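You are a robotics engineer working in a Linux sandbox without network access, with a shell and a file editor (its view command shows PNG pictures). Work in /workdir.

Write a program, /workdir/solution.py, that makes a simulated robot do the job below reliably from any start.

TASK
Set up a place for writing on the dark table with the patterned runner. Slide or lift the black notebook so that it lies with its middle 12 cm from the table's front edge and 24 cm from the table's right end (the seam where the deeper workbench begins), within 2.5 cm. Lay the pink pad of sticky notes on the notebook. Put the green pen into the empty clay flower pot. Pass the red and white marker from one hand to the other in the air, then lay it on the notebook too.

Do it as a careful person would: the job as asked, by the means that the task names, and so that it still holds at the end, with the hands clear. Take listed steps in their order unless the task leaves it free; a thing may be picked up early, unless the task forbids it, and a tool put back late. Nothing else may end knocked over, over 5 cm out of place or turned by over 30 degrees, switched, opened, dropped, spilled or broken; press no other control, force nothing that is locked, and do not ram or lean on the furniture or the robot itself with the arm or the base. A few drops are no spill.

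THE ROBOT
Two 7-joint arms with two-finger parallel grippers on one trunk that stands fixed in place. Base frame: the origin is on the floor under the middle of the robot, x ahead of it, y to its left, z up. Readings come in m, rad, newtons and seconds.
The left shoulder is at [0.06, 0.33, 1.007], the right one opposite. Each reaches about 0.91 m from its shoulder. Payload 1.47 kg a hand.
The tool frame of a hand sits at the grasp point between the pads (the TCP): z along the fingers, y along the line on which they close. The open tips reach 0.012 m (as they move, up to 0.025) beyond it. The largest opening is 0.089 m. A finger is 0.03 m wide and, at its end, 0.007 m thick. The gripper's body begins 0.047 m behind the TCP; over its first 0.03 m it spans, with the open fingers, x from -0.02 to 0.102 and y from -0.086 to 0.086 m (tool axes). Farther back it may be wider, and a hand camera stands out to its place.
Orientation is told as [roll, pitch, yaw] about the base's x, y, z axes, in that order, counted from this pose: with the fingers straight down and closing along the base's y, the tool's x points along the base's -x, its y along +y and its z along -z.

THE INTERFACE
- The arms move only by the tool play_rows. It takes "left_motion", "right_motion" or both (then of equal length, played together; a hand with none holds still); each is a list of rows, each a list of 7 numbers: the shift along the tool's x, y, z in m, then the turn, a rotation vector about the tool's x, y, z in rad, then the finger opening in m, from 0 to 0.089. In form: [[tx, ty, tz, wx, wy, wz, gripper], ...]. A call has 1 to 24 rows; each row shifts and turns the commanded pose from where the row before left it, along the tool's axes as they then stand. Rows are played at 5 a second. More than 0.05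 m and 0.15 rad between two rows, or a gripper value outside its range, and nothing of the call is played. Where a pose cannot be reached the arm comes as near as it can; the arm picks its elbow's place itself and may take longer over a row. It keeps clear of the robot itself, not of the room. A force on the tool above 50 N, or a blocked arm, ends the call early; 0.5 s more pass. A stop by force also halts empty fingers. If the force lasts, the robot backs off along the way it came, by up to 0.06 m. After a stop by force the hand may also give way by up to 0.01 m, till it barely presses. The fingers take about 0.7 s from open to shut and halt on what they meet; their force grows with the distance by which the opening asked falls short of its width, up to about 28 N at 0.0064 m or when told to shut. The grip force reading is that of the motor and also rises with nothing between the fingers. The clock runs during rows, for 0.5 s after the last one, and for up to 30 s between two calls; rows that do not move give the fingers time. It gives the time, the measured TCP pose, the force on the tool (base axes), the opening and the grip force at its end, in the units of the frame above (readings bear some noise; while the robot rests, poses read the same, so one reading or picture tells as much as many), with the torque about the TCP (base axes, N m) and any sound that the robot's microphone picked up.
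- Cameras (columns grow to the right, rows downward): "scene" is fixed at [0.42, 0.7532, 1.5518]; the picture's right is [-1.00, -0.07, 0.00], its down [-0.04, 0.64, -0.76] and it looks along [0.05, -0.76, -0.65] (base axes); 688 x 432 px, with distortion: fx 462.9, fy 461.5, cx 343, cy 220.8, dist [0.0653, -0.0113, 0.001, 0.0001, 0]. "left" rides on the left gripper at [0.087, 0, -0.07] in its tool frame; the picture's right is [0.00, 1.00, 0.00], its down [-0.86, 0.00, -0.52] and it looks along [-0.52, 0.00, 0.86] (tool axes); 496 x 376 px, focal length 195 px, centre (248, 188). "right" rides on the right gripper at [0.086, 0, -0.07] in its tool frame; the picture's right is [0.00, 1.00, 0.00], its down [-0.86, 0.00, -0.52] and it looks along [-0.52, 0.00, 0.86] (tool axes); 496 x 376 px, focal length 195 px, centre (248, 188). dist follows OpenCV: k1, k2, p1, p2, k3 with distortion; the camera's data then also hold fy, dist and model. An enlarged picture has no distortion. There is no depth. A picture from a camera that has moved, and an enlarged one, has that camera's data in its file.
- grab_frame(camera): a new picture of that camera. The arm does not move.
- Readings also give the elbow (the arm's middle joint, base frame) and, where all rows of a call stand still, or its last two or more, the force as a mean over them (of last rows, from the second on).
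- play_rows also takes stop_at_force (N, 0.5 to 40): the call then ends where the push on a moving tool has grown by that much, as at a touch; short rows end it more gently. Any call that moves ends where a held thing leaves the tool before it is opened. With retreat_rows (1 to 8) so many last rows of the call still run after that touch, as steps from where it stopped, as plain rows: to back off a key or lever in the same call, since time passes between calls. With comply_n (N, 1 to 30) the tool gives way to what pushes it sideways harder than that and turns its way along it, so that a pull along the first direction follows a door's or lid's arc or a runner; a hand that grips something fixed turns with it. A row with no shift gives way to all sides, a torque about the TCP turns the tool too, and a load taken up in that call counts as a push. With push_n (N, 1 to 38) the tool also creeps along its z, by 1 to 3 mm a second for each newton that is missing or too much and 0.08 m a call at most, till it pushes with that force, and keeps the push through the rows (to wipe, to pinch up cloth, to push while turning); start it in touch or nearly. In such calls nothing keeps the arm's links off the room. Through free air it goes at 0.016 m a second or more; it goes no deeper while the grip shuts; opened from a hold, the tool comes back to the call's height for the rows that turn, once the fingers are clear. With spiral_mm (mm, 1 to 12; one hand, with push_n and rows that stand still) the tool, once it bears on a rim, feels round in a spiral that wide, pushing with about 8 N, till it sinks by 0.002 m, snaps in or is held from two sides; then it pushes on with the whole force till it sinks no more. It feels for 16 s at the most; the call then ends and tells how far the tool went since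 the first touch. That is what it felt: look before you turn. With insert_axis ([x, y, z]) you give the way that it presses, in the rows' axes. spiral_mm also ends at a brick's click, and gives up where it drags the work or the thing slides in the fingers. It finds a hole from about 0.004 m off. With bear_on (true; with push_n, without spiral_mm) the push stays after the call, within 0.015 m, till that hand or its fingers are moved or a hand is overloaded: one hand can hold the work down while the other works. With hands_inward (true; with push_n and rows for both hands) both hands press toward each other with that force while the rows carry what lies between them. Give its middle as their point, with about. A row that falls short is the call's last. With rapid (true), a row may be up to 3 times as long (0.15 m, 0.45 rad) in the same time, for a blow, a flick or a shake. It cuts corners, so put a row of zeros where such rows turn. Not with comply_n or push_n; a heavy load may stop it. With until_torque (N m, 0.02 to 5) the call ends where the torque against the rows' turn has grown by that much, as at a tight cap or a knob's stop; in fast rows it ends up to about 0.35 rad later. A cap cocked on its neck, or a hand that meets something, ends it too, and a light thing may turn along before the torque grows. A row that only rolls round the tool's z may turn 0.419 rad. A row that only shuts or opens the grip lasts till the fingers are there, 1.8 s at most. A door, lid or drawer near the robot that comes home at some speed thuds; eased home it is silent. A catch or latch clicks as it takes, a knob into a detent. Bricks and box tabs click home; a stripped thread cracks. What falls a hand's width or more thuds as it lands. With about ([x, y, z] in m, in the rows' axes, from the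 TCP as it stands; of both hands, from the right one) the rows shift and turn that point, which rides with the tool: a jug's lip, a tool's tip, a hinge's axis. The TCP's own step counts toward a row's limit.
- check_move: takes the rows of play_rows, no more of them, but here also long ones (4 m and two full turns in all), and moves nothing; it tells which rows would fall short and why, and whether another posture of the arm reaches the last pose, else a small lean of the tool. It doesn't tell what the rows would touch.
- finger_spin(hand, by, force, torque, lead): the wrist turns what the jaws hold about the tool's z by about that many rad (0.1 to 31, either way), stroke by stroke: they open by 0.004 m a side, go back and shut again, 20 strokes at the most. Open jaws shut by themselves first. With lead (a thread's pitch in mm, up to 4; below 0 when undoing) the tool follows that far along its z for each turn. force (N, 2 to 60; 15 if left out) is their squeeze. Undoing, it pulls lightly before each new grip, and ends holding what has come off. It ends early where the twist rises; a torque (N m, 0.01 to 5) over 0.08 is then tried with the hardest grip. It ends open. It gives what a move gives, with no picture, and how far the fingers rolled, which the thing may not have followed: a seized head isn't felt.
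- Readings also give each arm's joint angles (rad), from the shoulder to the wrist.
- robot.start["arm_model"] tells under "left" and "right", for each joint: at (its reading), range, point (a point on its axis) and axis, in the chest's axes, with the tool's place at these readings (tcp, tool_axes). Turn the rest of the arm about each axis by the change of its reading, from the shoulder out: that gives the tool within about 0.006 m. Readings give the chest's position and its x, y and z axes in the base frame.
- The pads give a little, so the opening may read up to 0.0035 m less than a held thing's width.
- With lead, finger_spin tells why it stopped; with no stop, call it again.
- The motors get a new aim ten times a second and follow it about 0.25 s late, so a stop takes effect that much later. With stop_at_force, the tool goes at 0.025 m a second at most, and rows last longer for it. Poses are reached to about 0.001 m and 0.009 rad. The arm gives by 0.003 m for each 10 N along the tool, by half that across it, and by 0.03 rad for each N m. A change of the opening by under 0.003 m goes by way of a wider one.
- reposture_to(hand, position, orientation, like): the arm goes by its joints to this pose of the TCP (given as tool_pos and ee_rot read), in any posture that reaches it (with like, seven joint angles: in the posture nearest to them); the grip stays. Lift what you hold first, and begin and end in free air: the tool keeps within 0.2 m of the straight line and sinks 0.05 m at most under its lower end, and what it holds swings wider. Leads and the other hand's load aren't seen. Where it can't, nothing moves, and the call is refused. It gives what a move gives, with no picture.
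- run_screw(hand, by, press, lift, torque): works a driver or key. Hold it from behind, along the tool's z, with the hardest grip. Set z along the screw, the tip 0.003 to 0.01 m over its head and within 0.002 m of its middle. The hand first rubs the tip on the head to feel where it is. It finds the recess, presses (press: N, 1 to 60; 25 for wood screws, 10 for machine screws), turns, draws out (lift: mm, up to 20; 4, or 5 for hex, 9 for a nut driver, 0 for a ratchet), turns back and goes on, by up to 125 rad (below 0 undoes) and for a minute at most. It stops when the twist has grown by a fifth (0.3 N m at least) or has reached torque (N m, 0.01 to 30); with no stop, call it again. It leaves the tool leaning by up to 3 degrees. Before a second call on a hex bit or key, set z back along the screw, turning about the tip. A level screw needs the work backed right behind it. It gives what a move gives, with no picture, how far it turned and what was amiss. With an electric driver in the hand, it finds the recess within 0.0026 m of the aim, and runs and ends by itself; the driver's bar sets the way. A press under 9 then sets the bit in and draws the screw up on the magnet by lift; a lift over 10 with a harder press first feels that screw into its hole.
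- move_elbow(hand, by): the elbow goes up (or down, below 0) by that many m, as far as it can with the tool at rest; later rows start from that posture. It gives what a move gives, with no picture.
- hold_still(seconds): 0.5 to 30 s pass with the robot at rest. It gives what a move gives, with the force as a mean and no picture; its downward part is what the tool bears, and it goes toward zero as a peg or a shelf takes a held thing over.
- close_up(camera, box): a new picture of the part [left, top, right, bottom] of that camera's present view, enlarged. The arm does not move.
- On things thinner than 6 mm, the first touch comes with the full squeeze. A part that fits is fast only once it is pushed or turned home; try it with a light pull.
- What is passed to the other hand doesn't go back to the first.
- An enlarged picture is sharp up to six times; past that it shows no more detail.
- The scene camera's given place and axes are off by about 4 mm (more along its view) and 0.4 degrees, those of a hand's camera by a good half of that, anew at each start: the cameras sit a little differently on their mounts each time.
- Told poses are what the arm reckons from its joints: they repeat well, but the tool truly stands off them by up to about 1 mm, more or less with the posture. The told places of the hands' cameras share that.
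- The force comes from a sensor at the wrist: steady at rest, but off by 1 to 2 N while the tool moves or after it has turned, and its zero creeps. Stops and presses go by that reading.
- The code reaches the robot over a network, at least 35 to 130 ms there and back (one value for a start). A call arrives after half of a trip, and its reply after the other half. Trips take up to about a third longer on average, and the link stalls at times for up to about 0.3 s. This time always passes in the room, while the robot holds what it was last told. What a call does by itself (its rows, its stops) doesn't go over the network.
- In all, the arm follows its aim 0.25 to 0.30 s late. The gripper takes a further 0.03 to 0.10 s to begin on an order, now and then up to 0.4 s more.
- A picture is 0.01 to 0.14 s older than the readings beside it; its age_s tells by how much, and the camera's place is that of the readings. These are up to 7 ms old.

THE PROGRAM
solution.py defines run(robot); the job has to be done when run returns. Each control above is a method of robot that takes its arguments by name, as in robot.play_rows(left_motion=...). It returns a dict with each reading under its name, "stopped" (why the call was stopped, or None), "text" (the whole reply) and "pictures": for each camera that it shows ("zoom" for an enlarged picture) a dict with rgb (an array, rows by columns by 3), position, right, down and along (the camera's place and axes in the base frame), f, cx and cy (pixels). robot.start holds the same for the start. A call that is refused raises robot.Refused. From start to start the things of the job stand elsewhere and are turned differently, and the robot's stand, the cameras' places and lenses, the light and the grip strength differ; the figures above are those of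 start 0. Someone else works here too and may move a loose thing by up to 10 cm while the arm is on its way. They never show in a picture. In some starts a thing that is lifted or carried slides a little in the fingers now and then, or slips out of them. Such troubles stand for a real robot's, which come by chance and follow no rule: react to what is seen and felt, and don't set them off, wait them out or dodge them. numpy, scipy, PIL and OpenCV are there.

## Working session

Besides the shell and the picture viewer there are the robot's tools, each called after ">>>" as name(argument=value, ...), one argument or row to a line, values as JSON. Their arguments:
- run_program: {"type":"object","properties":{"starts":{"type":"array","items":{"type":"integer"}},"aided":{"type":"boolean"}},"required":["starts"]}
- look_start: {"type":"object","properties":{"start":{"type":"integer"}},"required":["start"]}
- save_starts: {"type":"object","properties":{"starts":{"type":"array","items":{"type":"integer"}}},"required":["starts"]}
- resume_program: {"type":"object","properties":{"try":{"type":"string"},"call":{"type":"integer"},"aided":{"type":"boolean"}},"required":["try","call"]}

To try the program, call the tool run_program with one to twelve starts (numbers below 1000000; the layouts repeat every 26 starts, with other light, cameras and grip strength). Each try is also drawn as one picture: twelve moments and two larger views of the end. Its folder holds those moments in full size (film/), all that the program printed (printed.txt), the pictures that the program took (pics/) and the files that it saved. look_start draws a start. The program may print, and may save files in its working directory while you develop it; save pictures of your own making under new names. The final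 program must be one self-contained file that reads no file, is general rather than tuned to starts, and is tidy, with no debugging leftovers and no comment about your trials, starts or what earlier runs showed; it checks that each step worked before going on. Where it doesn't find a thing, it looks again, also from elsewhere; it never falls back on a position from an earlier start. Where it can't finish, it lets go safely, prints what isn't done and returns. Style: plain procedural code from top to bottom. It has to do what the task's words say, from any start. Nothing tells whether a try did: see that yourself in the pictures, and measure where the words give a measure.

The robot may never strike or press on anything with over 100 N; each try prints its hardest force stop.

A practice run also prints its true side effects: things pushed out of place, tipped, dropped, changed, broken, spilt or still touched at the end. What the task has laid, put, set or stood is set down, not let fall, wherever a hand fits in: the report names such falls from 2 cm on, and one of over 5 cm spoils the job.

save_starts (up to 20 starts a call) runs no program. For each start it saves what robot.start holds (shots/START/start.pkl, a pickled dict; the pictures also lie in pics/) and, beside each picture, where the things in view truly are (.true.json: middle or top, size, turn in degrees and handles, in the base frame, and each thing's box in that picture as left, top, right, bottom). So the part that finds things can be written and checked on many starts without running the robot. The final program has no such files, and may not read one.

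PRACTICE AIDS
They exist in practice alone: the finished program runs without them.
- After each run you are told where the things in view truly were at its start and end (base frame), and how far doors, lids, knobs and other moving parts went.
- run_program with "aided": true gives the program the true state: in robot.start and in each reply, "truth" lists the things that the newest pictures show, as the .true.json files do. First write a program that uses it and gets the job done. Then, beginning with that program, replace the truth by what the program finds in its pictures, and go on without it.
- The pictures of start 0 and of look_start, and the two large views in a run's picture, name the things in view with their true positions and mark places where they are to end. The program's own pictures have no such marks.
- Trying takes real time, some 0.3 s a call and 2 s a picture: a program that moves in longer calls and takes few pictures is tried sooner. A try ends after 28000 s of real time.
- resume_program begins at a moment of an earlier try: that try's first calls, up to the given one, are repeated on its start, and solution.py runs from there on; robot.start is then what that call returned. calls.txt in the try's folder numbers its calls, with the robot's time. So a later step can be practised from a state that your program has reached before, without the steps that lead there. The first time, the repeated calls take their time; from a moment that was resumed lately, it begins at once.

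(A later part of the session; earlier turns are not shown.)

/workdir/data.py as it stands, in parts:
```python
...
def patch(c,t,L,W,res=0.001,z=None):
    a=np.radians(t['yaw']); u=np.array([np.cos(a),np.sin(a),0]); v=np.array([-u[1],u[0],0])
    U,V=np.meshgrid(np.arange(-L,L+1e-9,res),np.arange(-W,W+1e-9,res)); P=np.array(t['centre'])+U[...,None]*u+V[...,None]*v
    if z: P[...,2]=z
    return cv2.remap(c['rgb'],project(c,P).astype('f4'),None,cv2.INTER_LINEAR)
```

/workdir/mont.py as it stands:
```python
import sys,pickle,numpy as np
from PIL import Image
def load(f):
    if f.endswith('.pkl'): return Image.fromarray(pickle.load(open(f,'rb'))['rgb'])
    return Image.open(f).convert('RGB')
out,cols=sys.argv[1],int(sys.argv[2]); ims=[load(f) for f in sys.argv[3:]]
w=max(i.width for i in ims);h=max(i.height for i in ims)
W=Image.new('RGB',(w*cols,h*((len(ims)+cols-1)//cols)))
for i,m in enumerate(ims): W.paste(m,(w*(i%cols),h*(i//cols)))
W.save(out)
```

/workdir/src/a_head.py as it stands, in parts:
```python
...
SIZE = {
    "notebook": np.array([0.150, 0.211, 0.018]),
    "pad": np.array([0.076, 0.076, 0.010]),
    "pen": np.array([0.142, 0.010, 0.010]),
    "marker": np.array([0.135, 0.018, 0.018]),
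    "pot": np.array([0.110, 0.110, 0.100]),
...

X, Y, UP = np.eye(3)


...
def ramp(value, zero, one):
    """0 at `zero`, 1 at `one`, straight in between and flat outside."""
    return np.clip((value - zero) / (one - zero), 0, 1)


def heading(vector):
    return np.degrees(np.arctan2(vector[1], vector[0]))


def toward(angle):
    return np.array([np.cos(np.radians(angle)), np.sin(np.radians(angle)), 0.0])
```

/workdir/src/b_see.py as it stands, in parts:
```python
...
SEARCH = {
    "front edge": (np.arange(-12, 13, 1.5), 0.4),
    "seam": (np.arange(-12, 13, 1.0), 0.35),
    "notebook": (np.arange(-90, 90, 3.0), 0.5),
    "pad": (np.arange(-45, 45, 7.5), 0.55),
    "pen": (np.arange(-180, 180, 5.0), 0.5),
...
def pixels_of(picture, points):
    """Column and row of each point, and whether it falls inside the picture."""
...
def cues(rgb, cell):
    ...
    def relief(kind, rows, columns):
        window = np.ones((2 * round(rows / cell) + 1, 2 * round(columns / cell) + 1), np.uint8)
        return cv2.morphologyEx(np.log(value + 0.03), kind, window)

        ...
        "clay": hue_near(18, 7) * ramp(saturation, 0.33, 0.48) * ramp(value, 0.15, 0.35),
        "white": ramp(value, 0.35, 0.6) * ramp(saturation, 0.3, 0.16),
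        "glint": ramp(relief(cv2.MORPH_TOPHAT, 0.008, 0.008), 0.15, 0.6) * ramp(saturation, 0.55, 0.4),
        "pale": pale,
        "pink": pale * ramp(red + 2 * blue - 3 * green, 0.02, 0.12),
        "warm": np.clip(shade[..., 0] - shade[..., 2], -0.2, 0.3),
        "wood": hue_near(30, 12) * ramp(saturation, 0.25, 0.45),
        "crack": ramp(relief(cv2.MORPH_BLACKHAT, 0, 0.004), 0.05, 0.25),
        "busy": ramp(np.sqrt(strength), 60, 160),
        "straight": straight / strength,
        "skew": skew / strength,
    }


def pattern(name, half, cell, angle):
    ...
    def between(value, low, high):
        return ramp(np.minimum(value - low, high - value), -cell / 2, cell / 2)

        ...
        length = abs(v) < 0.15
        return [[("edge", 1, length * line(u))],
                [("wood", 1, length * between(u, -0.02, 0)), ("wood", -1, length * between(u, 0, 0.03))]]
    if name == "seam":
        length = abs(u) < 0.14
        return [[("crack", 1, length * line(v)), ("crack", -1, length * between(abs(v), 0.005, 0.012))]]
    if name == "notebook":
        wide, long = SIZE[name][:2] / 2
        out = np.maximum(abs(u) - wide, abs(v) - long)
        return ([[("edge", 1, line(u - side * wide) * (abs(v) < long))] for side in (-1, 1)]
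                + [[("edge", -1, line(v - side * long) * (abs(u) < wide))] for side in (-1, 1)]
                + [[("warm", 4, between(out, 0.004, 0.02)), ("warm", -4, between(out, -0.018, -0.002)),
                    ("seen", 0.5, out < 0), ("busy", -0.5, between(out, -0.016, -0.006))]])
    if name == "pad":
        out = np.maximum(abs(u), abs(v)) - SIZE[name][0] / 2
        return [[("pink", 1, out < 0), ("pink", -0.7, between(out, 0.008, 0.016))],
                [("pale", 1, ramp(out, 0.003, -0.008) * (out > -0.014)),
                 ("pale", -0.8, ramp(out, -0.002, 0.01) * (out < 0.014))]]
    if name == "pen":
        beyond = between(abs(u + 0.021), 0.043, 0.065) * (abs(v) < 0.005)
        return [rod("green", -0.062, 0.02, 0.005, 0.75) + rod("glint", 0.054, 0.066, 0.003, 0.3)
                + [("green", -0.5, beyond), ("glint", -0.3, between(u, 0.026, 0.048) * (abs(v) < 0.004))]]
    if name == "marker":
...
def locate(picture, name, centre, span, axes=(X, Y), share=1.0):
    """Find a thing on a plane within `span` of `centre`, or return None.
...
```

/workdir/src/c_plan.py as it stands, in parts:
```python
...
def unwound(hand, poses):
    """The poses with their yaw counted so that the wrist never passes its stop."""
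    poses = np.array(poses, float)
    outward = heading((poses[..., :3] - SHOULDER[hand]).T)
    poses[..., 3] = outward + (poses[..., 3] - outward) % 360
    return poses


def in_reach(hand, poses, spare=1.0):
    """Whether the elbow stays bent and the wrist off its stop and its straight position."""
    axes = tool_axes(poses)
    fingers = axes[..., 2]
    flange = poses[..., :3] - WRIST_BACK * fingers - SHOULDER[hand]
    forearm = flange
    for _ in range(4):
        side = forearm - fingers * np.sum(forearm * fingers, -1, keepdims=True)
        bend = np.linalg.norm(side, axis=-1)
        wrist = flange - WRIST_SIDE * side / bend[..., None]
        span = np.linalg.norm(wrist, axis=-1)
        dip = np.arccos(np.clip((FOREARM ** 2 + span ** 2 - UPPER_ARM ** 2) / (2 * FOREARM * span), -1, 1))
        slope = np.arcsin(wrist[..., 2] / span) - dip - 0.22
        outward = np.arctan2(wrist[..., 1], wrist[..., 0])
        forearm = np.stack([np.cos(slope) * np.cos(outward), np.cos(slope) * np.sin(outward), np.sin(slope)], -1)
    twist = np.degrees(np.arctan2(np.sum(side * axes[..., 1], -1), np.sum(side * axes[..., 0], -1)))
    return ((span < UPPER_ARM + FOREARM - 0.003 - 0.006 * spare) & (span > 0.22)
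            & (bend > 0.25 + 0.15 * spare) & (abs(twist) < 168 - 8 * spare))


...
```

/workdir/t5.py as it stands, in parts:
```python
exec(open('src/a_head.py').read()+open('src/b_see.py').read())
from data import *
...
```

```bash
cd /workdir && sed -n '375,404p;560,612p' runs/007_start0/log.txt | cut -c1-220
```

```text
    locate pic28 pad [0.5731 -0.0986 0.9260] (0.0400 0.0400) -> None
    locate pic28 pad [0.6519 0.0094 0.9080] (0.2200 0.5200) -> None
    locate pic28 pad [0.6519 0.0094 0.9260] (0.2200 0.5200) -> None
    travel  left [0.5768 0.3195 0.9709 222 0 0]
      glide  left ([0.5768 0.3195 0.9709 222 0 0]) 0.0400
        #126 t 164.2 [0.5768, 0.3195, 0.9707] w 0.0888 F [-1.0, 1.2, -0.5] q [0.0, 0.2, -0.0, 1.8, 0.0, 1.1, 0.7] 
        -> False
    snap left 29
    locate pic29 pen [0.6083 0.3474 0.9050] (0.0400 0.0400) -> {pen [0.6067 0.3450 0.9050] [0.7478 0.6639 0.0000] 0.7754}
    glide  left ([0.5752 0.3171 0.9479 222 0 0]) 0.0080
      #128 t 165.7 [0.5752, 0.3166, 0.9483] w 0.0335 F [-1.1, 0.9, 0.0] q [0.1, 0.2, -0.0, 1.9, 0.0, 1.1, 0.7] 
      -> False
    glide  left ([0.5752 0.3171 0.9259 222 0 0]) 0.0040 {'stop_at_force': 4}
      #129 t 167.5 [0.5753, 0.3177, 0.9256] w 0.0335 F [0.1, 0.0, 0.0] q [0.0, 0.2, -0.0, 1.9, 0.0, 1.0, 0.8] 
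      -> False
    take_hold  left {pen [0.6067 0.3450 0.9050] [0.7478 0.6639 0.0000] 0.7754 0.9000}
      set_fingers  left 0.0000 3
        #130 t 169.3 [0.5753, 0.3177, 0.9256] w 0.0116 F [-0.1, -0.1, 0.0] q [0.0, 0.2, -0.0, 1.9, 0.0, 1.0, 0.8] 
        TRUE pen [0.608, 0.347, 0.905] 42.0 9
    glide  left ([0.5752 0.3171 0.9659 222 0 0]) 0.0100
      #131 t 170.9 [0.5756, 0.3169, 0.9668] w 0.0116 F [0.2, -0.2, -0.3] q [0.1, 0.2, -0.0, 1.9, -0.0, 1.1, 0.8] 
      TRUE pen [0.608, 0.346, 0.947] 42.0 8
      -> False
  travel  left [0.7001 0.0255 1.1350 270 0 -68]
    glide  left ([0.5756 0.3169 1.1350 222 -0 0] [0.5156 0.3169 1.1350 222 -0 0] [0.6401 0.0255 1.1350 270 0 -68] [0.7001 0.0255 1.1350 270 0 -68] [0.7001 0.0255 1.1350 270 0 -68]) 0.0250
      #133 t 174.0 [0.5191, 0.3089, 1.1339] w 0.0 F [0.6, -0.4, -1.6] q [0.1, -0.0, -0.0, 1.6, 0.0, 1.6, 0.8] stopped in row 12 (left hand): the held thing left the tool; the commanded 
      TRUE pen [0.612, 0.346, 0.905] 41.0 179
    !! glide RuntimeError('the pen is not in the left hand')
  !! travel RuntimeError('the pen is not in the left hand')
  find  pot left
      -> False
  pass_marker  right
    travel  right [0.5445 -0.2244 1.0284 180 -50 -7]
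      TRUE marker pen [0.707, -0.146, 0.949] -115.0 0
      glide  right ([0.5445 -0.2244 1.0284 180 -50 -7]) 0.0250
        #187 t 255.1 [0.5452, -0.2256, 1.0293] w 0.0168 F [0.5, -0.4, 0.1] q [-1.3, 1.1, 1.7, 1.9, -0.3, 1.2, 0.4] 
        TRUE marker pen [0.589, -0.213, 1.017] 0.0 50
        -> False
    travel  left [0.6182 -0.0981 1.1115 180 50 0]
      TRUE marker pen [0.589, -0.213, 1.017] 0.0 50
      glide  left ([0.6182 -0.0981 1.1115 180 50 0]) 0.0400
        #189 t 258.8 [0.6186, -0.0976, 1.1131] w 0.0888 F [-1.2, 2.0, 1.1] q [0.6, 0.5, -0.3, 1.2, 1.0, 1.2, 0.1] 
        TRUE marker pen [0.589, -0.212, 1.016] 0.0 50
        -> False
    glide  left ([0.6182 -0.1441 1.0729 180 50 0])
      #190 t 259.8 [0.6173, -0.1445, 1.072] w 0.0888 F [-1.4, 1.7, 0.6] q [0.7, 0.6, -0.2, 1.2, 1.0, 1.1, 0.1] 
      TRUE marker pen [0.589, -0.212, 1.016] 0.0 50
      -> False
    snap left 43
    locate pic43 marker [0.5829 -0.2115 1.0169] (0.0350 0.0350) ([0.9931 0.0902 -0.0749] [-0.1173 0.7639 -0.6346]) 0.7000 -> {marker [0.5876 -0.2123 1.0176] [0.9996 0.0220 -0.0182] 0.5593}
    glide  left ([0.6234 -0.1755 1.0472 183 50 -2]) 0.0120
      #192 t 261.4 [0.6243, -0.1752, 1.0478] w 0.0496 F [-0.9, 1.5, 0.6] q [0.7, 0.7, -0.2, 1.1, 1.0, 1.0, 0.2] 
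      -> False
    glide  left ([0.6235 -0.1985 1.0279 183 50 -2]) 0.0040 {'stop_at_force': 5}
      #193 t 263.6 [0.6229, -0.1991, 1.0277] w 0.0496 F [-0.2, -0.2, 0.1] q [0.7, 0.8, -0.2, 1.1, 1.0, 1.0, 0.2] 
      -> False
    take_hold  left {marker [0.5876 -0.2123 1.0176] [0.9996 0.0220 -0.0182] 0.5593}
      set_fingers  left 0.0040 3
        #194 t 265.4 [0.6228, -0.1982, 1.028] w 0.0184 F [-0.7, 0.5, 0.0] q [0.7, 0.8, -0.2, 1.1, 1.0, 1.0, 0.2] 
        TRUE marker pen [0.589, -0.213, 1.016] 0.0 50
    let_go  right
      set_fingers  right 0.0400 5
        #195 t 267.4 [0.5453, -0.2253, 1.0284] w 0.0396 F [0.1, -0.2, 0.2] q [-1.3, 1.1, 1.7, 1.9, -0.3, 1.2, 0.4] 
        TRUE marker pen [0.589, -0.213, 1.017] 1.0 50
      -> {marker [0.5824 -0.2117 1.0171] 1.0081 [1.0000 0.0035 0.0000]}
    glide  right ([0.5558 -0.2940 1.0854 180 -50 -7]) 0.0150
      #196 t 269.3 [0.5559, -0.2932, 1.0856] w 0.0396 F [-0.1, 0.0, 0.1] q [-1.3, 1.1, 1.7, 1.6, -0.2, 1.5, 0.3] 
      -> False
    park  right
      travel  right [0.3600 -0.4200 1.2000 180 0 0]
        glide  right ([0.3600 -0.4200 1.2000 180 0 0]) 0.0400
          #198 t 271.6 [0.3592, -0.4216, 1.1999] w 0.0396 F [-0.2, -0.1, 0.2] q [-2.0, 0.8, 2.4, 1.7, -0.5, 2.0, 0.4] 
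          TRUE marker pen [0.589, -0.213, 1.017] 1.0 50
          -> False
      swing  right [0.3600 -0.4200 1.2000 180 0 0]
        #199 t 275.2 [0.3601, -0.4198, 1.2001] w 0.0396 F [0.2, -0.1, -0.2] q [-0.3, -0.4, -0.0, 1.8, -0.0, 1.8, -0.3] 
  lay_down  left (([0.5779 -0.2030 0.9170] 15.4800 0.8000)) 0.9180 (notebook)
    travel  left [0.5358 -0.1929 0.9691 0 -10 0]
    !! travel RuntimeError('the left hand finds no clear way')
  !! lay_down RuntimeError('the left hand finds no clear way')
  free_hands 
    park  right
    lay_down  left (([0.7019 0.0095 0.9000] 90 0.7691)) 0.9000
```

View /workdir/runs/007_start0/film.png

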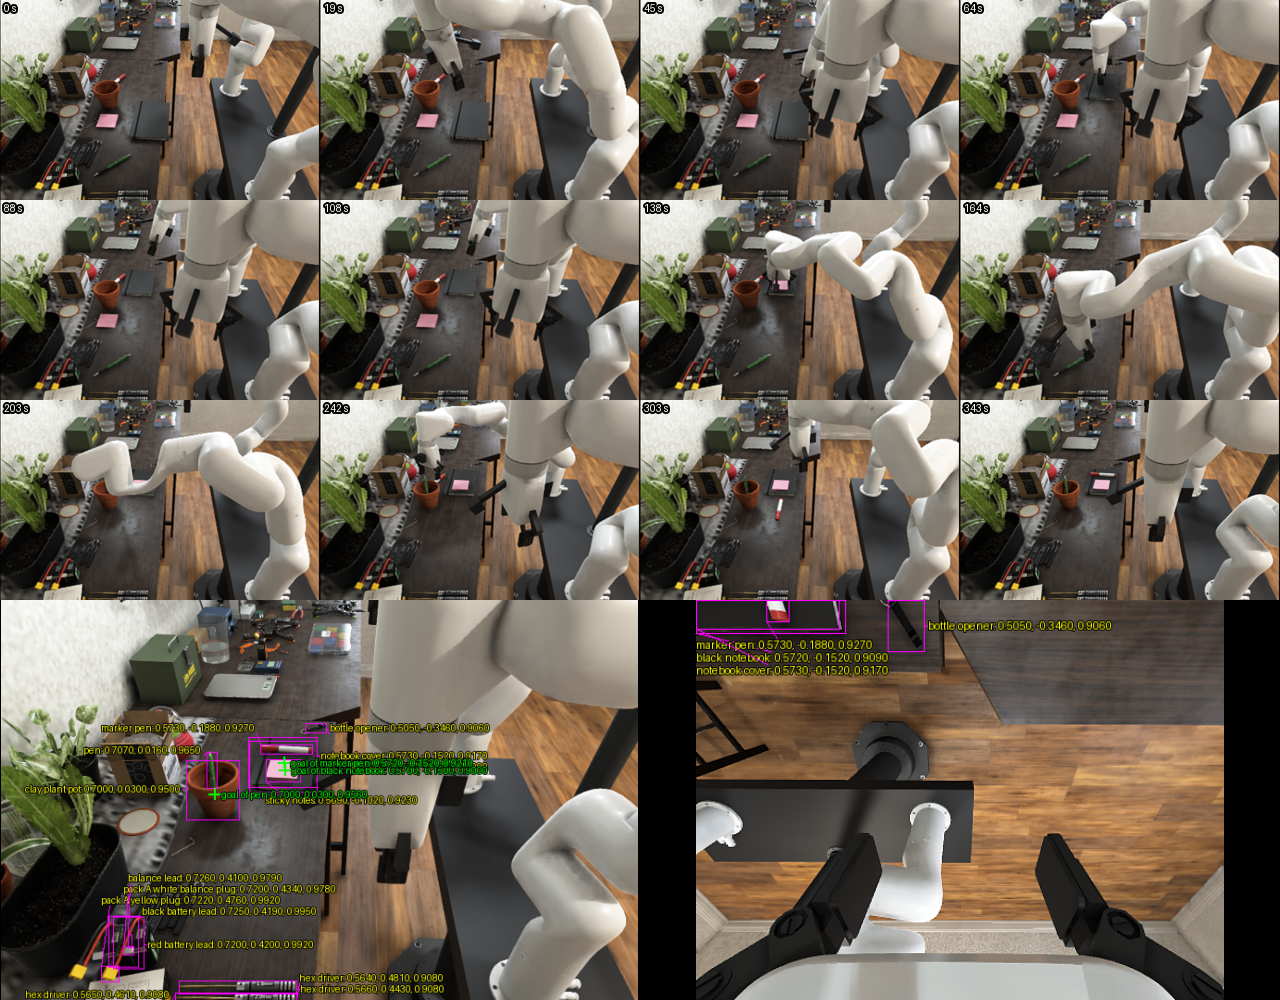

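```bash
cd /workdir && grep -n 'notebook' runs/007_start0/log.txt | grep -E 'locate|TRUE' | cut -c1-170 | head -60; python3 mont.py pics/m1.png 3 runs/007_start0/p0{09,10,11,12,13,14}.pkl
```

```text
4:      TRUE black notebook [0.5, 0.121, 0.909] 0.0 0
85:  locate picNone notebook [0.6519 0.0094 0.9170] (0.2200 0.5200) -> {notebook [0.4997 0.1092 0.9170] [1.0000 -0.0084 0.0000] 0.6397}
86:  locate pic5 notebook [0.4997 0.1092 0.9170] (0.0400 0.0400) -> {notebook [0.5005 0.1220 0.9170] [1.0000 0.0084 0.0000] 0.7153}
110:    locate pic9 notebook [0.5005 0.1220 0.9170] (0.0400 0.0400) -> {notebook [0.5005 0.1220 0.9170] [1.0000 0.0000 0.0000] 0.6802}
118:  locate pic10 notebook [0.5005 0.1220 0.9170] (0.0400 0.0400) -> {notebook [0.4995 0.1212 0.9170] [1.0000 0.0000 0.0000] 0.7597}
128:    TRUE black notebook [0.555, -0.074, 0.909] 0.0 0
130:    TRUE black notebook [0.565, -0.106, 0.909] 0.0 0
134:      TRUE black notebook [0.568, -0.114, 0.909] 0.0 0
151:    locate pic11 notebook [0.5723 -0.1453 0.9170] (0.0400 0.0400) -> {notebook [0.5677 -0.1145 0.9170] [1.0000 0.0000 0.0000] 0.6745}
160:    locate pic12 notebook [0.5677 -0.1145 0.9170] (0.0400 0.0400) -> {notebook [0.5511 -0.1137 0.9170] [1.0000 0.0084 0.0000] 0.6013}
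168:  locate pic13 notebook [0.5511 -0.1137 0.9170] (0.0400 0.0400) -> {notebook [0.5405 -0.1137 0.9170] [1.0000 -0.0084 0.0000] 0.6858}
178:    TRUE black notebook [0.587, -0.144, 0.909] 0.0 0
194:    locate pic14 notebook [0.5720 -0.1470 0.9170] (0.0400 0.0400) -> {notebook [0.5878 -0.1440 0.9170] [1.0000 0.0000 0.0000] 0.6873}
203:    locate pic15 notebook [0.5878 -0.1440 0.9170] (0.0400 0.0400) -> {notebook [0.5878 -0.1432 0.9170] [1.0000 0.0000 0.0000] 0.6838}
211:  locate pic16 notebook [0.5878 -0.1432 0.9170] (0.0400 0.0400) -> {notebook [0.5870 -0.1440 0.9170] [1.0000 -0.0084 0.0000] 0.6712}
221:    TRUE black notebook [0.577, -0.148, 0.909] 1.0 0
237:    locate pic17 notebook [0.5758 -0.1496 0.9170] (0.0400 0.0400) -> {notebook [0.5774 -0.1480 0.9170] [1.0000 0.0084 0.0000] 0.6802}
248:    locate pic18 notebook [0.5774 -0.1480 0.9170] (0.0400 0.0400) -> {notebook [0.5782 -0.1480 0.9170] [1.0000 0.0084 0.0000] 0.7124}
331:    locate pic23 notebook [0.5782 -0.1480 0.9170] (0.0400 0.0400) -> {notebook [0.5774 -0.1480 0.9170] [1.0000 0.0084 0.0000] 0.6282}
518:    locate pic38 notebook [0.5774 -0.1480 0.9170] (0.0400 0.0400) -> {notebook [0.5774 -0.1480 0.9170] [1.0000 0.0084 0.0000] 0.6508}
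648:    locate pic44 notebook [0.5774 -0.1480 0.9170] (0.0400 0.0400) -> {notebook [0.5782 -0.1480 0.9170] [1.0000 0.0084 0.0000] 0.6463}
717:      TRUE black notebook [0.572, -0.152, 0.909] 0.0 0
734:    locate pic49 notebook [0.5782 -0.1480 0.9170] (0.0400 0.0400) -> {notebook [0.5722 -0.1518 0.9170] [1.0000 -0.0084 0.0000] 0.6128}
```

View /workdir/pics/m1.png

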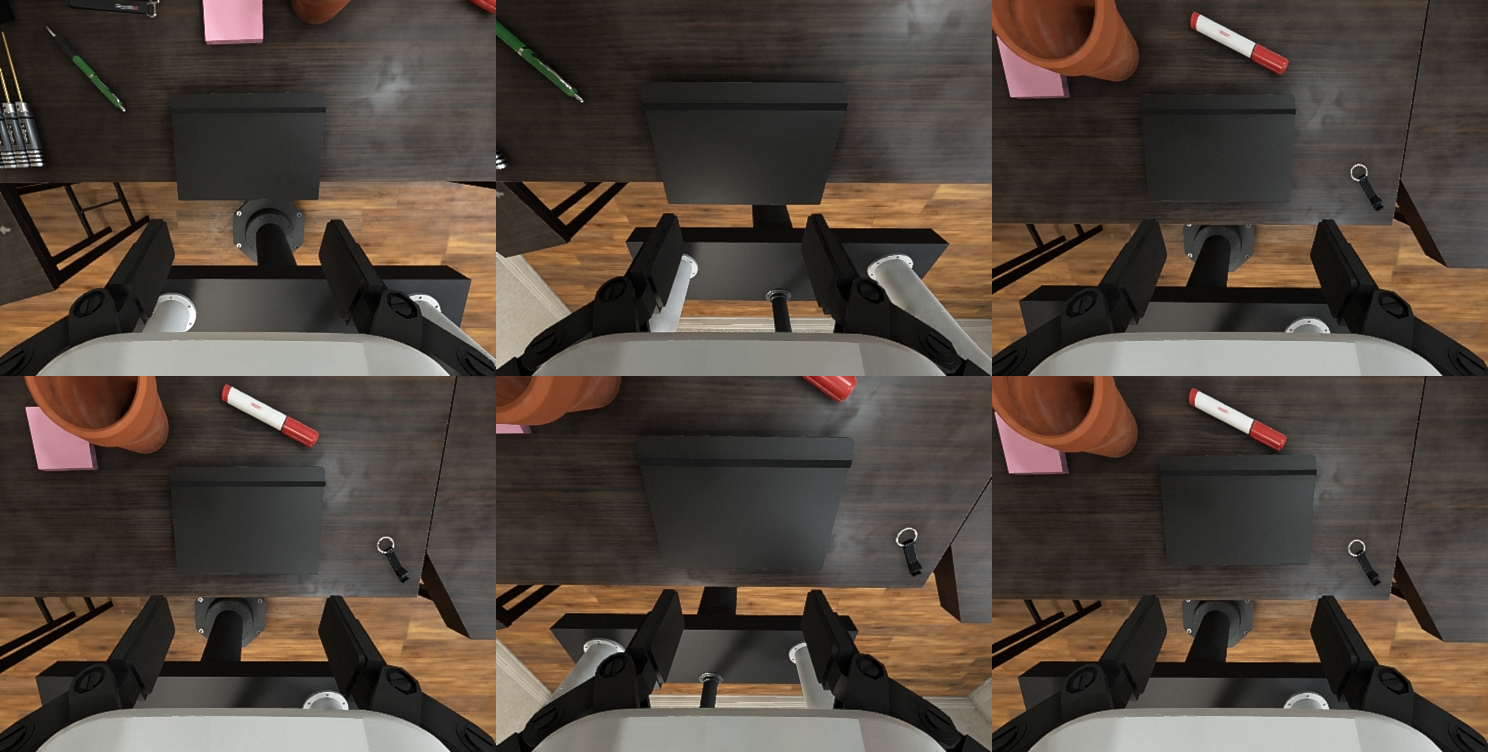

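```bash
cd /workdir && tail -1 runs/007_start0/log.txt; nproc; free -g | head -2; python3 - <<'E'
import json
for s in range(26):
    T={}
    for c in ('scene','left','right'):
        for t in json.load(open(f'shots/{s}/pics/000_{c}.true.json'))['things']: T[t['name']]=t
    nb=T['black notebook']['centre']; ex,sy=nb[0]-0.05,nb[1]-0.511
    print(s,'edge %.3f seam %.3f'%(ex,sy),'nbyaw',T['black notebook']['yaw'],' '.join('%s(%.2f,%.2f,%d)'%(k[:4],T[k]['centre'][0]-ex,T[k]['centre'][1]-sy,T[k]['yaw']) for k in('sticky notes','pen','marker pen','clay plant pot') if k in T))
E
cat > t6.py <<'E'
import sys,pickle,glob
exec(open('src/a_head.py').read()+open('src/b_see.py').read())
from data import patch
rows=[]
for n in (9,11,12,13,23,49):
    p=pickle.load(open('runs/007_start0/p%03d.pkl'%n,'rb'))
    im=patch(p,p['truth']['black notebook'],0.1,0.13,z=0.918)
    print(n,np.round(np.median(im[40:220].max(2),0)[135:182]).astype(int).tolist())
E
python3 t6.py
```

```text
real 346.1822655200958 touch 0.9182601232994814
2
               total        used        free      shared  buff/cache   available
Mem:               3           0           3           0           0           3
0 edge 0.450 seam -0.390 nbyaw 0.0 stic(0.23,0.53,1) pen(0.16,0.73,41) mark(0.26,0.25,-115) clay(0.25,0.42,-90)
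1 edge 0.450 seam -0.340 nbyaw 0.0 stic(0.23,0.53,82) pen(0.11,0.70,120) mark(0.29,0.19,-128) clay(0.25,0.42,-90)
2 edge 0.450 seam -0.440 nbyaw 0.0 stic(0.18,0.55,88) pen(0.10,0.77,-15) mark(0.23,0.23,84) clay(0.21,0.42,99)
3 edge 0.450 seam -0.440 nbyaw 0.0 stic(0.22,0.58,168) pen(0.13,0.70,-121) mark(0.23,0.25,80) clay(0.22,0.43,120)
4 edge 0.500 seam -0.390 nbyaw 0.0 stic(0.19,0.58,170) pen(0.15,0.73,-72) mark(0.24,0.05,54) clay(0.20,0.43,88)
5 edge 0.450 seam -0.440 nbyaw 0.0 stic(0.23,0.54,-85) pen(0.08,0.69,19) mark(0.29,0.20,64) clay(0.25,0.42,-90)
6 edge 0.450 seam -0.340 nbyaw 0.0 stic(0.20,0.57,-90) pen(0.11,0.71,96) mark(0.30,0.05,88) clay(0.25,0.42,-90)
7 edge 0.400 seam -0.440 nbyaw 0.0 stic(0.17,0.69,-29) pen(0.02,0.72,91) mark(0.29,0.20,-146) clay(0.20,0.43,99)
8 edge 0.400 seam -0.390 nbyaw 0.0 stic(0.23,0.56,171) pen(0.04,0.74,124) mark(0.28,0.25,-5) clay(0.25,0.42,-90)
9 edge 0.450 seam -0.340 nbyaw 0.0 stic(0.23,0.55,81) pen(0.16,0.71,72) mark(0.25,0.08,-109) clay(0.25,0.42,-90)
10 edge 0.450 seam -0.390 nbyaw 0.0 stic(0.19,0.57,169) pen(0.15,0.71,123) mark(0.24,0.03,171) clay(0.21,0.43,88)
11 edge 0.450 seam -0.390 nbyaw 0.0 stic(0.21,0.57,-21) pen(0.16,0.71,-41) mark(0.28,0.16,31) clay(0.29,0.30,-171)
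12 edge 0.500 seam -0.390 nbyaw 0.0 stic(0.21,0.56,166) pen(0.12,0.72,-60) mark(0.25,0.03,167) clay(0.25,0.42,-90)
13 edge 0.500 seam -0.390 nbyaw 0.0 stic(0.20,0.57,-90) pen(0.08,0.69,-137) mark(0.28,0.24,-155) clay(0.21,0.46,89)
14 edge 0.450 seam -0.390 nbyaw 0.0 stic(0.20,0.57,-90) pen(0.06,0.73,-78) mark(0.28,0.31,-180) clay(0.25,0.42,-90)
15 edge 0.450 seam -0.440 nbyaw 0.0 stic(0.18,0.68,85) pen(0.08,0.77,-18) mark(0.27,0.30,127) clay(0.28,0.45,-100)
16 edge 0.450 seam -0.390 nbyaw 0.0 stic(0.22,0.56,70) pen(0.15,0.73,7) mark(0.27,0.08,-115) clay(0.27,0.38,3)
17 edge 0.400 seam -0.440 nbyaw 0.0 stic(0.20,0.57,-90) pen(0.20,0.73,85) mark(0.27,0.11,27) clay(0.25,0.42,-90)
18 edge 0.450 seam -0.390 nbyaw 0.0 stic(0.20,0.57,-90) pen(0.11,0.70,-28) mark(0.31,0.09,-8) clay(0.22,0.45,-103)
19 edge 0.500 seam -0.390 nbyaw 0.0 stic(0.20,0.57,-90) pen(0.10,0.68,176) mark(0.27,0.23,-101) clay(0.23,0.43,77)
20 edge 0.500 seam -0.390 nbyaw 0.0 stic(0.18,0.54,-82) pen(0.15,0.71,86) mark(0.30,0.12,51) clay(0.26,0.37,92)
21 edge 0.450 seam -0.390 nbyaw 0.0 stic(0.20,0.57,-90) pen(0.12,0.70,41) mark(0.30,0.28,-78) clay(0.26,0.44,178)
22 edge 0.450 seam -0.390 nbyaw 0.0 stic(0.20,0.57,-90) pen(0.12,0.68,10) mark(0.30,0.19,52) clay(0.27,0.37,6)
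23 edge 0.450 seam -0.390 nbyaw 0.0 stic(0.19,0.57,-67) pen(0.10,0.76,-28) mark(0.30,0.16,102) clay(0.28,0.40,90)
24 edge 0.500 seam -0.390 nbyaw 0.0 stic(0.20,0.57,-90) pen(0.14,0.72,-108) mark(0.32,0.13,79) clay(0.23,0.44,-93)
25 edge 0.450 seam -0.340 nbyaw 0.0 stic(0.21,0.54,86) pen(0.12,0.70,-115) mark(0.32,0.05,119) clay(0.26,0.33,2)
9 [46, 46, 44, 45, 45, 44, 45, 45, 44, 44, 43, 43, 43, 42, 41, 33, 32, 32, 32, 32, 31, 36, 41, 43, 42, 42, 43, 44, 44, 44, 44, 43, 43, 43, 43, 43, 43, 44, 45, 45, 39, 35, 37, 39, 39, 40, 41]
11 [40, 40, 40, 41, 40, 40, 40, 41, 41, 40, 40, 40, 40, 38, 32, 29, 27, 27, 27, 27, 27, 32, 40, 40, 40, 40, 40, 40, 41, 41, 41, 41, 40, 40, 39, 39, 40, 40, 41, 38, 33, 31, 34, 34, 33, 34, 37]
12 [50, 50, 50, 50, 50, 50, 50, 49, 49, 49, 48, 48, 49, 49, 42, 35, 31, 31, 32, 31, 32, 36, 46, 48, 48, 48, 49, 48, 48, 49, 49, 49, 48, 48, 47, 47, 47, 48, 49, 49, 40, 37, 37, 38, 39, 42, 44]
13 [52, 52, 52, 51, 51, 50, 51, 51, 51, 51, 51, 51, 52, 46, 31, 30, 31, 31, 30, 28, 34, 50, 50, 50, 50, 50, 51, 51, 50, 51, 51, 51, 51, 51, 50, 50, 50, 51, 52, 34, 28, 28, 29, 30, 35, 38, 41]
23 [74, 74, 66, 50, 50, 50, 50, 50, 50, 50, 48, 48, 49, 50, 42, 31, 29, 30, 29, 29, 30, 36, 46, 50, 49, 48, 48, 49, 50, 50, 49, 49, 49, 49, 48, 48, 48, 49, 50, 48, 38, 35, 34, 35, 38, 42, 46]
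49 [152, 148, 86, 45, 43, 42, 42, 42, 42, 42, 42, 43, 43, 44, 45, 40, 29, 27, 27, 27, 27, 28, 32, 40, 44, 43, 44, 44, 44, 45, 45, 45, 45, 45, 45, 45, 45, 45, 45, 44, 39, 38, 40, 40, 40, 42, 43]
```

```bash
cd /workdir && python3 - <<'E'
s=open('src/b_see.py').read()
s=s.replace('''"notebook": (np.arange(-90, 90, 3.0), 0.5),''','''"notebook": (np.arange(-180, 180, 3.0), 0.5),''')
s=s.replace('''        "busy": ramp(''','''        "stripe": ramp(relief(cv2.MORPH_BLACKHAT, 0.007, 0.007), 0.03, 0.25) * ramp(saturation, 0.4, 0.25),
        "busy": ramp(''')
s=s.replace('''                    ("seen", 0.5, out < 0), ("busy", -0.5, between(out, -0.016, -0.006))]])
''','''                    ("seen", 0.5, out < 0), ("busy", -0.5, between(out, -0.016, -0.006))]]
                + [[("stripe", 1, between(off_band, -1, 0.0035)), ("stripe", -1, between(off_band, 0.0035, 0.012))]] * 2)
''')
s=s.replace('''        out = np.maximum(abs(u) - wide, abs(v) - long)
''','''        out = np.maximum(abs(u) - wide, abs(v) - long)
        off_band = np.where(abs(v) < long, abs(u - BAND), 1)
''')
open('src/b_see.py','w').write(s)
s=open('src/a_head.py').read()
s=s.replace('''
X, Y, UP''','''BAND = 0.0525  # from the notebook's middle to its elastic band

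X, Y, UP''')
open('src/a_head.py','w').write(s)
E
cat > t7.py <<'E'
# detector on pictures of runs, near the truth
import sys,pickle,glob,time
exec(open('src/a_head.py').read()+open('src/b_see.py').read())
N={'notebook':('black notebook',.008,360),'pad':('sticky notes',.003,90),'pen':('pen',0,360),'marker':('marker pen',0,360),'pot':('clay plant pot',.049,1)}
for k in SEARCH: SEARCH[k]=(SEARCH[k][0],-9)
k=sys.argv[1]; o,dz,m=N[k]
for d in sys.argv[2:]:
    out=[]
    for f in sorted(glob.glob(d+'/p0*.pkl')):
        p=pickle.load(open(f,'rb'))
        if o not in p['truth']: continue
        T=p['truth'][o]; c=np.array(T['centre'])+[0,0,dz]
        a=toward(T['yaw']); b=np.cross(UP,a)
        if not pixels_of(p,np.array([c+i*a*SIZE[k][0]/2+j*b*SIZE[k][1]/2 for i in(-1,1) for j in(-1,1)]))[2].all(): continue
        r=locate(p,k,c+[0.011,-0.007,0],(0.04,0.04)); e=(r['middle']-c)*1000
        out.append('%s%s:%.2f/%.0f/%.0f'%('!' if np.linalg.norm(e)>5 else '',f[-6:-4],r['score'],np.linalg.norm(e),(heading(r['along'])-T['yaw']+m/2)%m-m/2))
    print(d,' '.join(out))
E
time python3 t7.py notebook runs/007_start0; time python3 t3.py v notebook; python3 t3.py s notebook
```

```text
runs/007_start0 04:0.68/3/0 !05:0.79/5/0 06:0.81/5/0 !07:0.81/7/0 !08:0.74/7/0 09:0.71/1/0 10:0.79/0/0 11:0.71/0/0 12:0.72/1/0 13:0.69/1/0 14:0.72/1/0 15:0.72/1/0 16:0.72/0/0 17:0.73/1/-1 18:0.75/0/-1 !19:0.16/7/6 !20:0.15/7/8 21:0.38/4/2 !22:0.27/9/-1 23:0.66/1/-1 24:0.70/1/-1 !25:0.54/6/-1 !28:0.44/8/-0 30:0.51/4/-1 !31:0.64/16/-1 !34:0.40/7/-0 36:0.58/3/-1 37:0.55/3/-0 38:0.68/1/-1 39:0.71/0/-1 40:0.68/1/-1 44:0.67/1/-1 47:0.57/3/-1 !48:0.20/35/3 49:0.60/1/-0 50:0.61/1/-0
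notebook 1.73
   R1 (0.22) 0.32/6.2/-0 (0.28) 0.30/6.5/-0 (0.24) 0.32/6.2/-0
   R2 (0.24) 0.37/6.9/-0 0.27/14.9/-1 0.33/9.4/0 0.27/12.3/-0 0.33/10.0/0
   R3 (0.24) 0.35/5.4/0 0.30/10.6/-0 0.34/5.8/0 0.34/7.9/-0 (0.24)
   R4 (0.20) (0.23) (0.33) (0.26) (0.22) (0.27)
   L1 0.81/1.2/-0 0.80/1.7/0 0.79/1.2/-0 0.77/1.3/-0 0.81/0.4/0 0.85/1.9/-0
   L2 0.82/1.6/-0 0.79/1.3/0 0.82/1.2/0 0.79/1.2/0 0.82/1.0/-0 0.67/1.8/-0
   L3 0.76/1.6/0 0.77/1.3/0 0.78/1.2/0 0.73/0.6/0 0.77/1.8/0 0.79/1.0/0
   L4 (0.24) 0.31/1.3/0 (0.26) (0.32) (0.26) (0.22)
   L5 (0.29) (0.21) (0.25) (0.29) (0.27) (0.27)
   L6 0.70/1.2/-0 0.69/1.7/0 0.77/1.2/0 0.65/2.1/-0 0.80/0.3/-0 0.72/1.0/-0
notebook 1.59
   ne 0.69/11.4/-0 0.82/10.9/0 0.80/9.2/-0 0.74/3.2/0 !0.63/15.7/-0 0.83/6.0/-0 0.80/7.0/0 !0.67/14.3/0 0.69/5.4/0 0.69/9.4/0 0.82/8.4/-1 0.65/8.5/0 0.67/4.2/-1 0.79/7.2/-0 0.66/9.2/-0 0.78/6.5/0 0.65/3.0/-1 0.72/0.4/-0 0.81/5.9/0 0.74/1.8/0 0.79/7.5/0 0.82/5.5/-0 !0.87/16.7/0 0.59/7.7/0 0.64/8.0/0 0.39/3.7/0
real	0m54.484s
user	0m53.556s
sys	0m1.100s

real	1m44.091s
user	1m42.118s
sys	0m2.160s
```

```bash
cd /workdir && cat > t8.py <<'E'
exec(''.join(open('src/'+f).read() for f in('a_head.py','b_see.py','c_plan.py','d_move.py')))
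import inspect
src=open('src/c_plan.py').read()
i=src.index('def in_reach'); j=src.index('    return ((span')
exec(src[i:j].replace('in_reach','info')+'    return span,bend,twist\n')
np.set_printoptions(precision=3,suppress=True,linewidth=200)
a=unwound('left',np.array([0.6228,-0.198,1.028,183,50,-2])); b=unwound('left',np.array([0.5358,-0.1929,0.9691,0,-10,0]))
S=np.linspace(a,b,12)
print(np.c_[S,np.array(info('left',S)).T])
E
python3 t8.py; sed -n '690,722p' runs/007_start0/log.txt | cut -c1-200
```

```text
[[   0.623   -0.198    1.028  183.      50.      -2.       0.612    0.813   12.681]
 [   0.615   -0.198    1.023  166.364   44.545   -1.818    0.654    0.99    15.155]
 [   0.607   -0.197    1.017  149.727   39.091   -1.636    0.699    0.998    3.784]
 [   0.599   -0.197    1.012  133.091   33.636   -1.455    0.736    0.976   -8.648]
 [   0.591   -0.196    1.007  116.455   28.182   -1.273    0.76     0.949  -22.375]
 [   0.583   -0.196    1.001   99.818   22.727   -1.091    0.769    0.934  -37.177]
 [   0.575   -0.195    0.996   83.182   17.273   -0.909    0.763    0.937  -52.565]
 [   0.567   -0.195    0.991   66.545   11.818   -0.727    0.743    0.954  -68.12 ]
 [   0.56    -0.194    0.985   49.909    6.364   -0.545    0.715    0.975  -83.765]
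 [   0.552   -0.194    0.98    33.273    0.909   -0.364    0.683    0.992  -99.791]
 [   0.544   -0.193    0.974   16.636   -4.545   -0.182    0.653    0.999 -116.633]
 [   0.536   -0.193    0.969    0.     -10.       0.       0.632    0.971 -135.842]]
        TRUE marker pen [0.558, 0.06, 0.908] 91.0 148
    glide  left ([0.5562 0.0182 0.9675 270 6 0]) 0.0100
      #227 t 315.5 [0.5558, 0.0183, 0.9668] w 0.0168 F [-0.1, 0.1, -0.5] q [0.3, 0.3, 0.3, 1.6, -0.2, 1.1, 2.2] 
      TRUE marker pen [0.557, 0.06, 0.947] 90.0 148
      -> False
  lay_down  left (([0.5787 -0.2030 0.9170] 15.4800 0.8000)) 0.9180 (notebook)
    travel  left [0.5314 -0.1794 0.9706 180 5 -0]
      TRUE marker pen [0.557, 0.06, 0.947] 90.0 148
      glide  left ([0.5558 0.0183 0.9706 270 6 -0] [0.4958 0.0183 0.9706 270 6 -0] [0.4714 -0.1794 0.9706 180 5 -0] [0.5314 -0.1794 0.9706 180 5 -0] [0.5314 -0.1794 0.9706 180 5 -0]) 0.0250
        #229 t 320.2 [0.5325, -0.1798, 0.9703] w 0.0168 F [-0.5, 1.2, -0.8] q [0.6, 0.9, 0.6, 0.8, -0.4, 1.5, 1.0] 
        TRUE marker pen [0.575, -0.18, 0.951] 1.0 149
        -> False
    glide  left ([0.5382 -0.1867 0.9396 180 5 -0]) 0.0040 {'stop_at_force': 3}
      #230 t 322.5 [0.5373, -0.185, 0.9467] w 0.0168 F [0.4, -0.1, 0.2] q [0.6, 0.9, 0.5, 0.8, -0.4, 1.4, 1.0] stopped in row 9 (left hand): the force on the tool changed by as much as w
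      TRUE marker pen [0.579, -0.185, 0.927] 1.0 149
      -> True
    glide  left ([0.5373 -0.1850 0.9482 181 5 0])
      #231 t 323.3 [0.5362, -0.185, 0.9472] w 0.0168 F [0.3, -0.1, -0.1] q [0.6, 0.9, 0.5, 0.8, -0.4, 1.4, 1.0] 
      TRUE marker pen [0.578, -0.185, 0.928] 1.0 149
      -> False
    let_go  left
      set_fingers  left 0.0400 5
        #232 t 325.3 [0.5363, -0.185, 0.9477] w 0.0396 F [0.0, -0.1, -0.2] q [0.6, 0.9, 0.5, 0.8, -0.4, 1.4, 1.0] 
        TRUE marker pen [0.578, -0.185, 0.927] 1.0 147
      -> {marker [0.5765 -0.1861 0.9286] 0.9196 [0.9999 0.0108 0.0000]}
    glide  left ([0.5364 -0.1806 0.9975 181 5 -0]) 0.0120
      #233 t 327.7 [0.5368, -0.1785, 0.996] w 0.0396 F [0.0, -0.4, -0.6] q [0.6, 1.1, 1.2, 0.4, -1.0, 1.8, 1.0] 
      TRUE black notebook [0.572, -0.152, 0.909] 0.0 0
      TRUE sticky notes [0.569, -0.102, 0.923] 0.0 0
      TRUE marker pen [0.573, -0.188, 0.927] 0.0 147
      -> False
  find  notebook
    park  left
```

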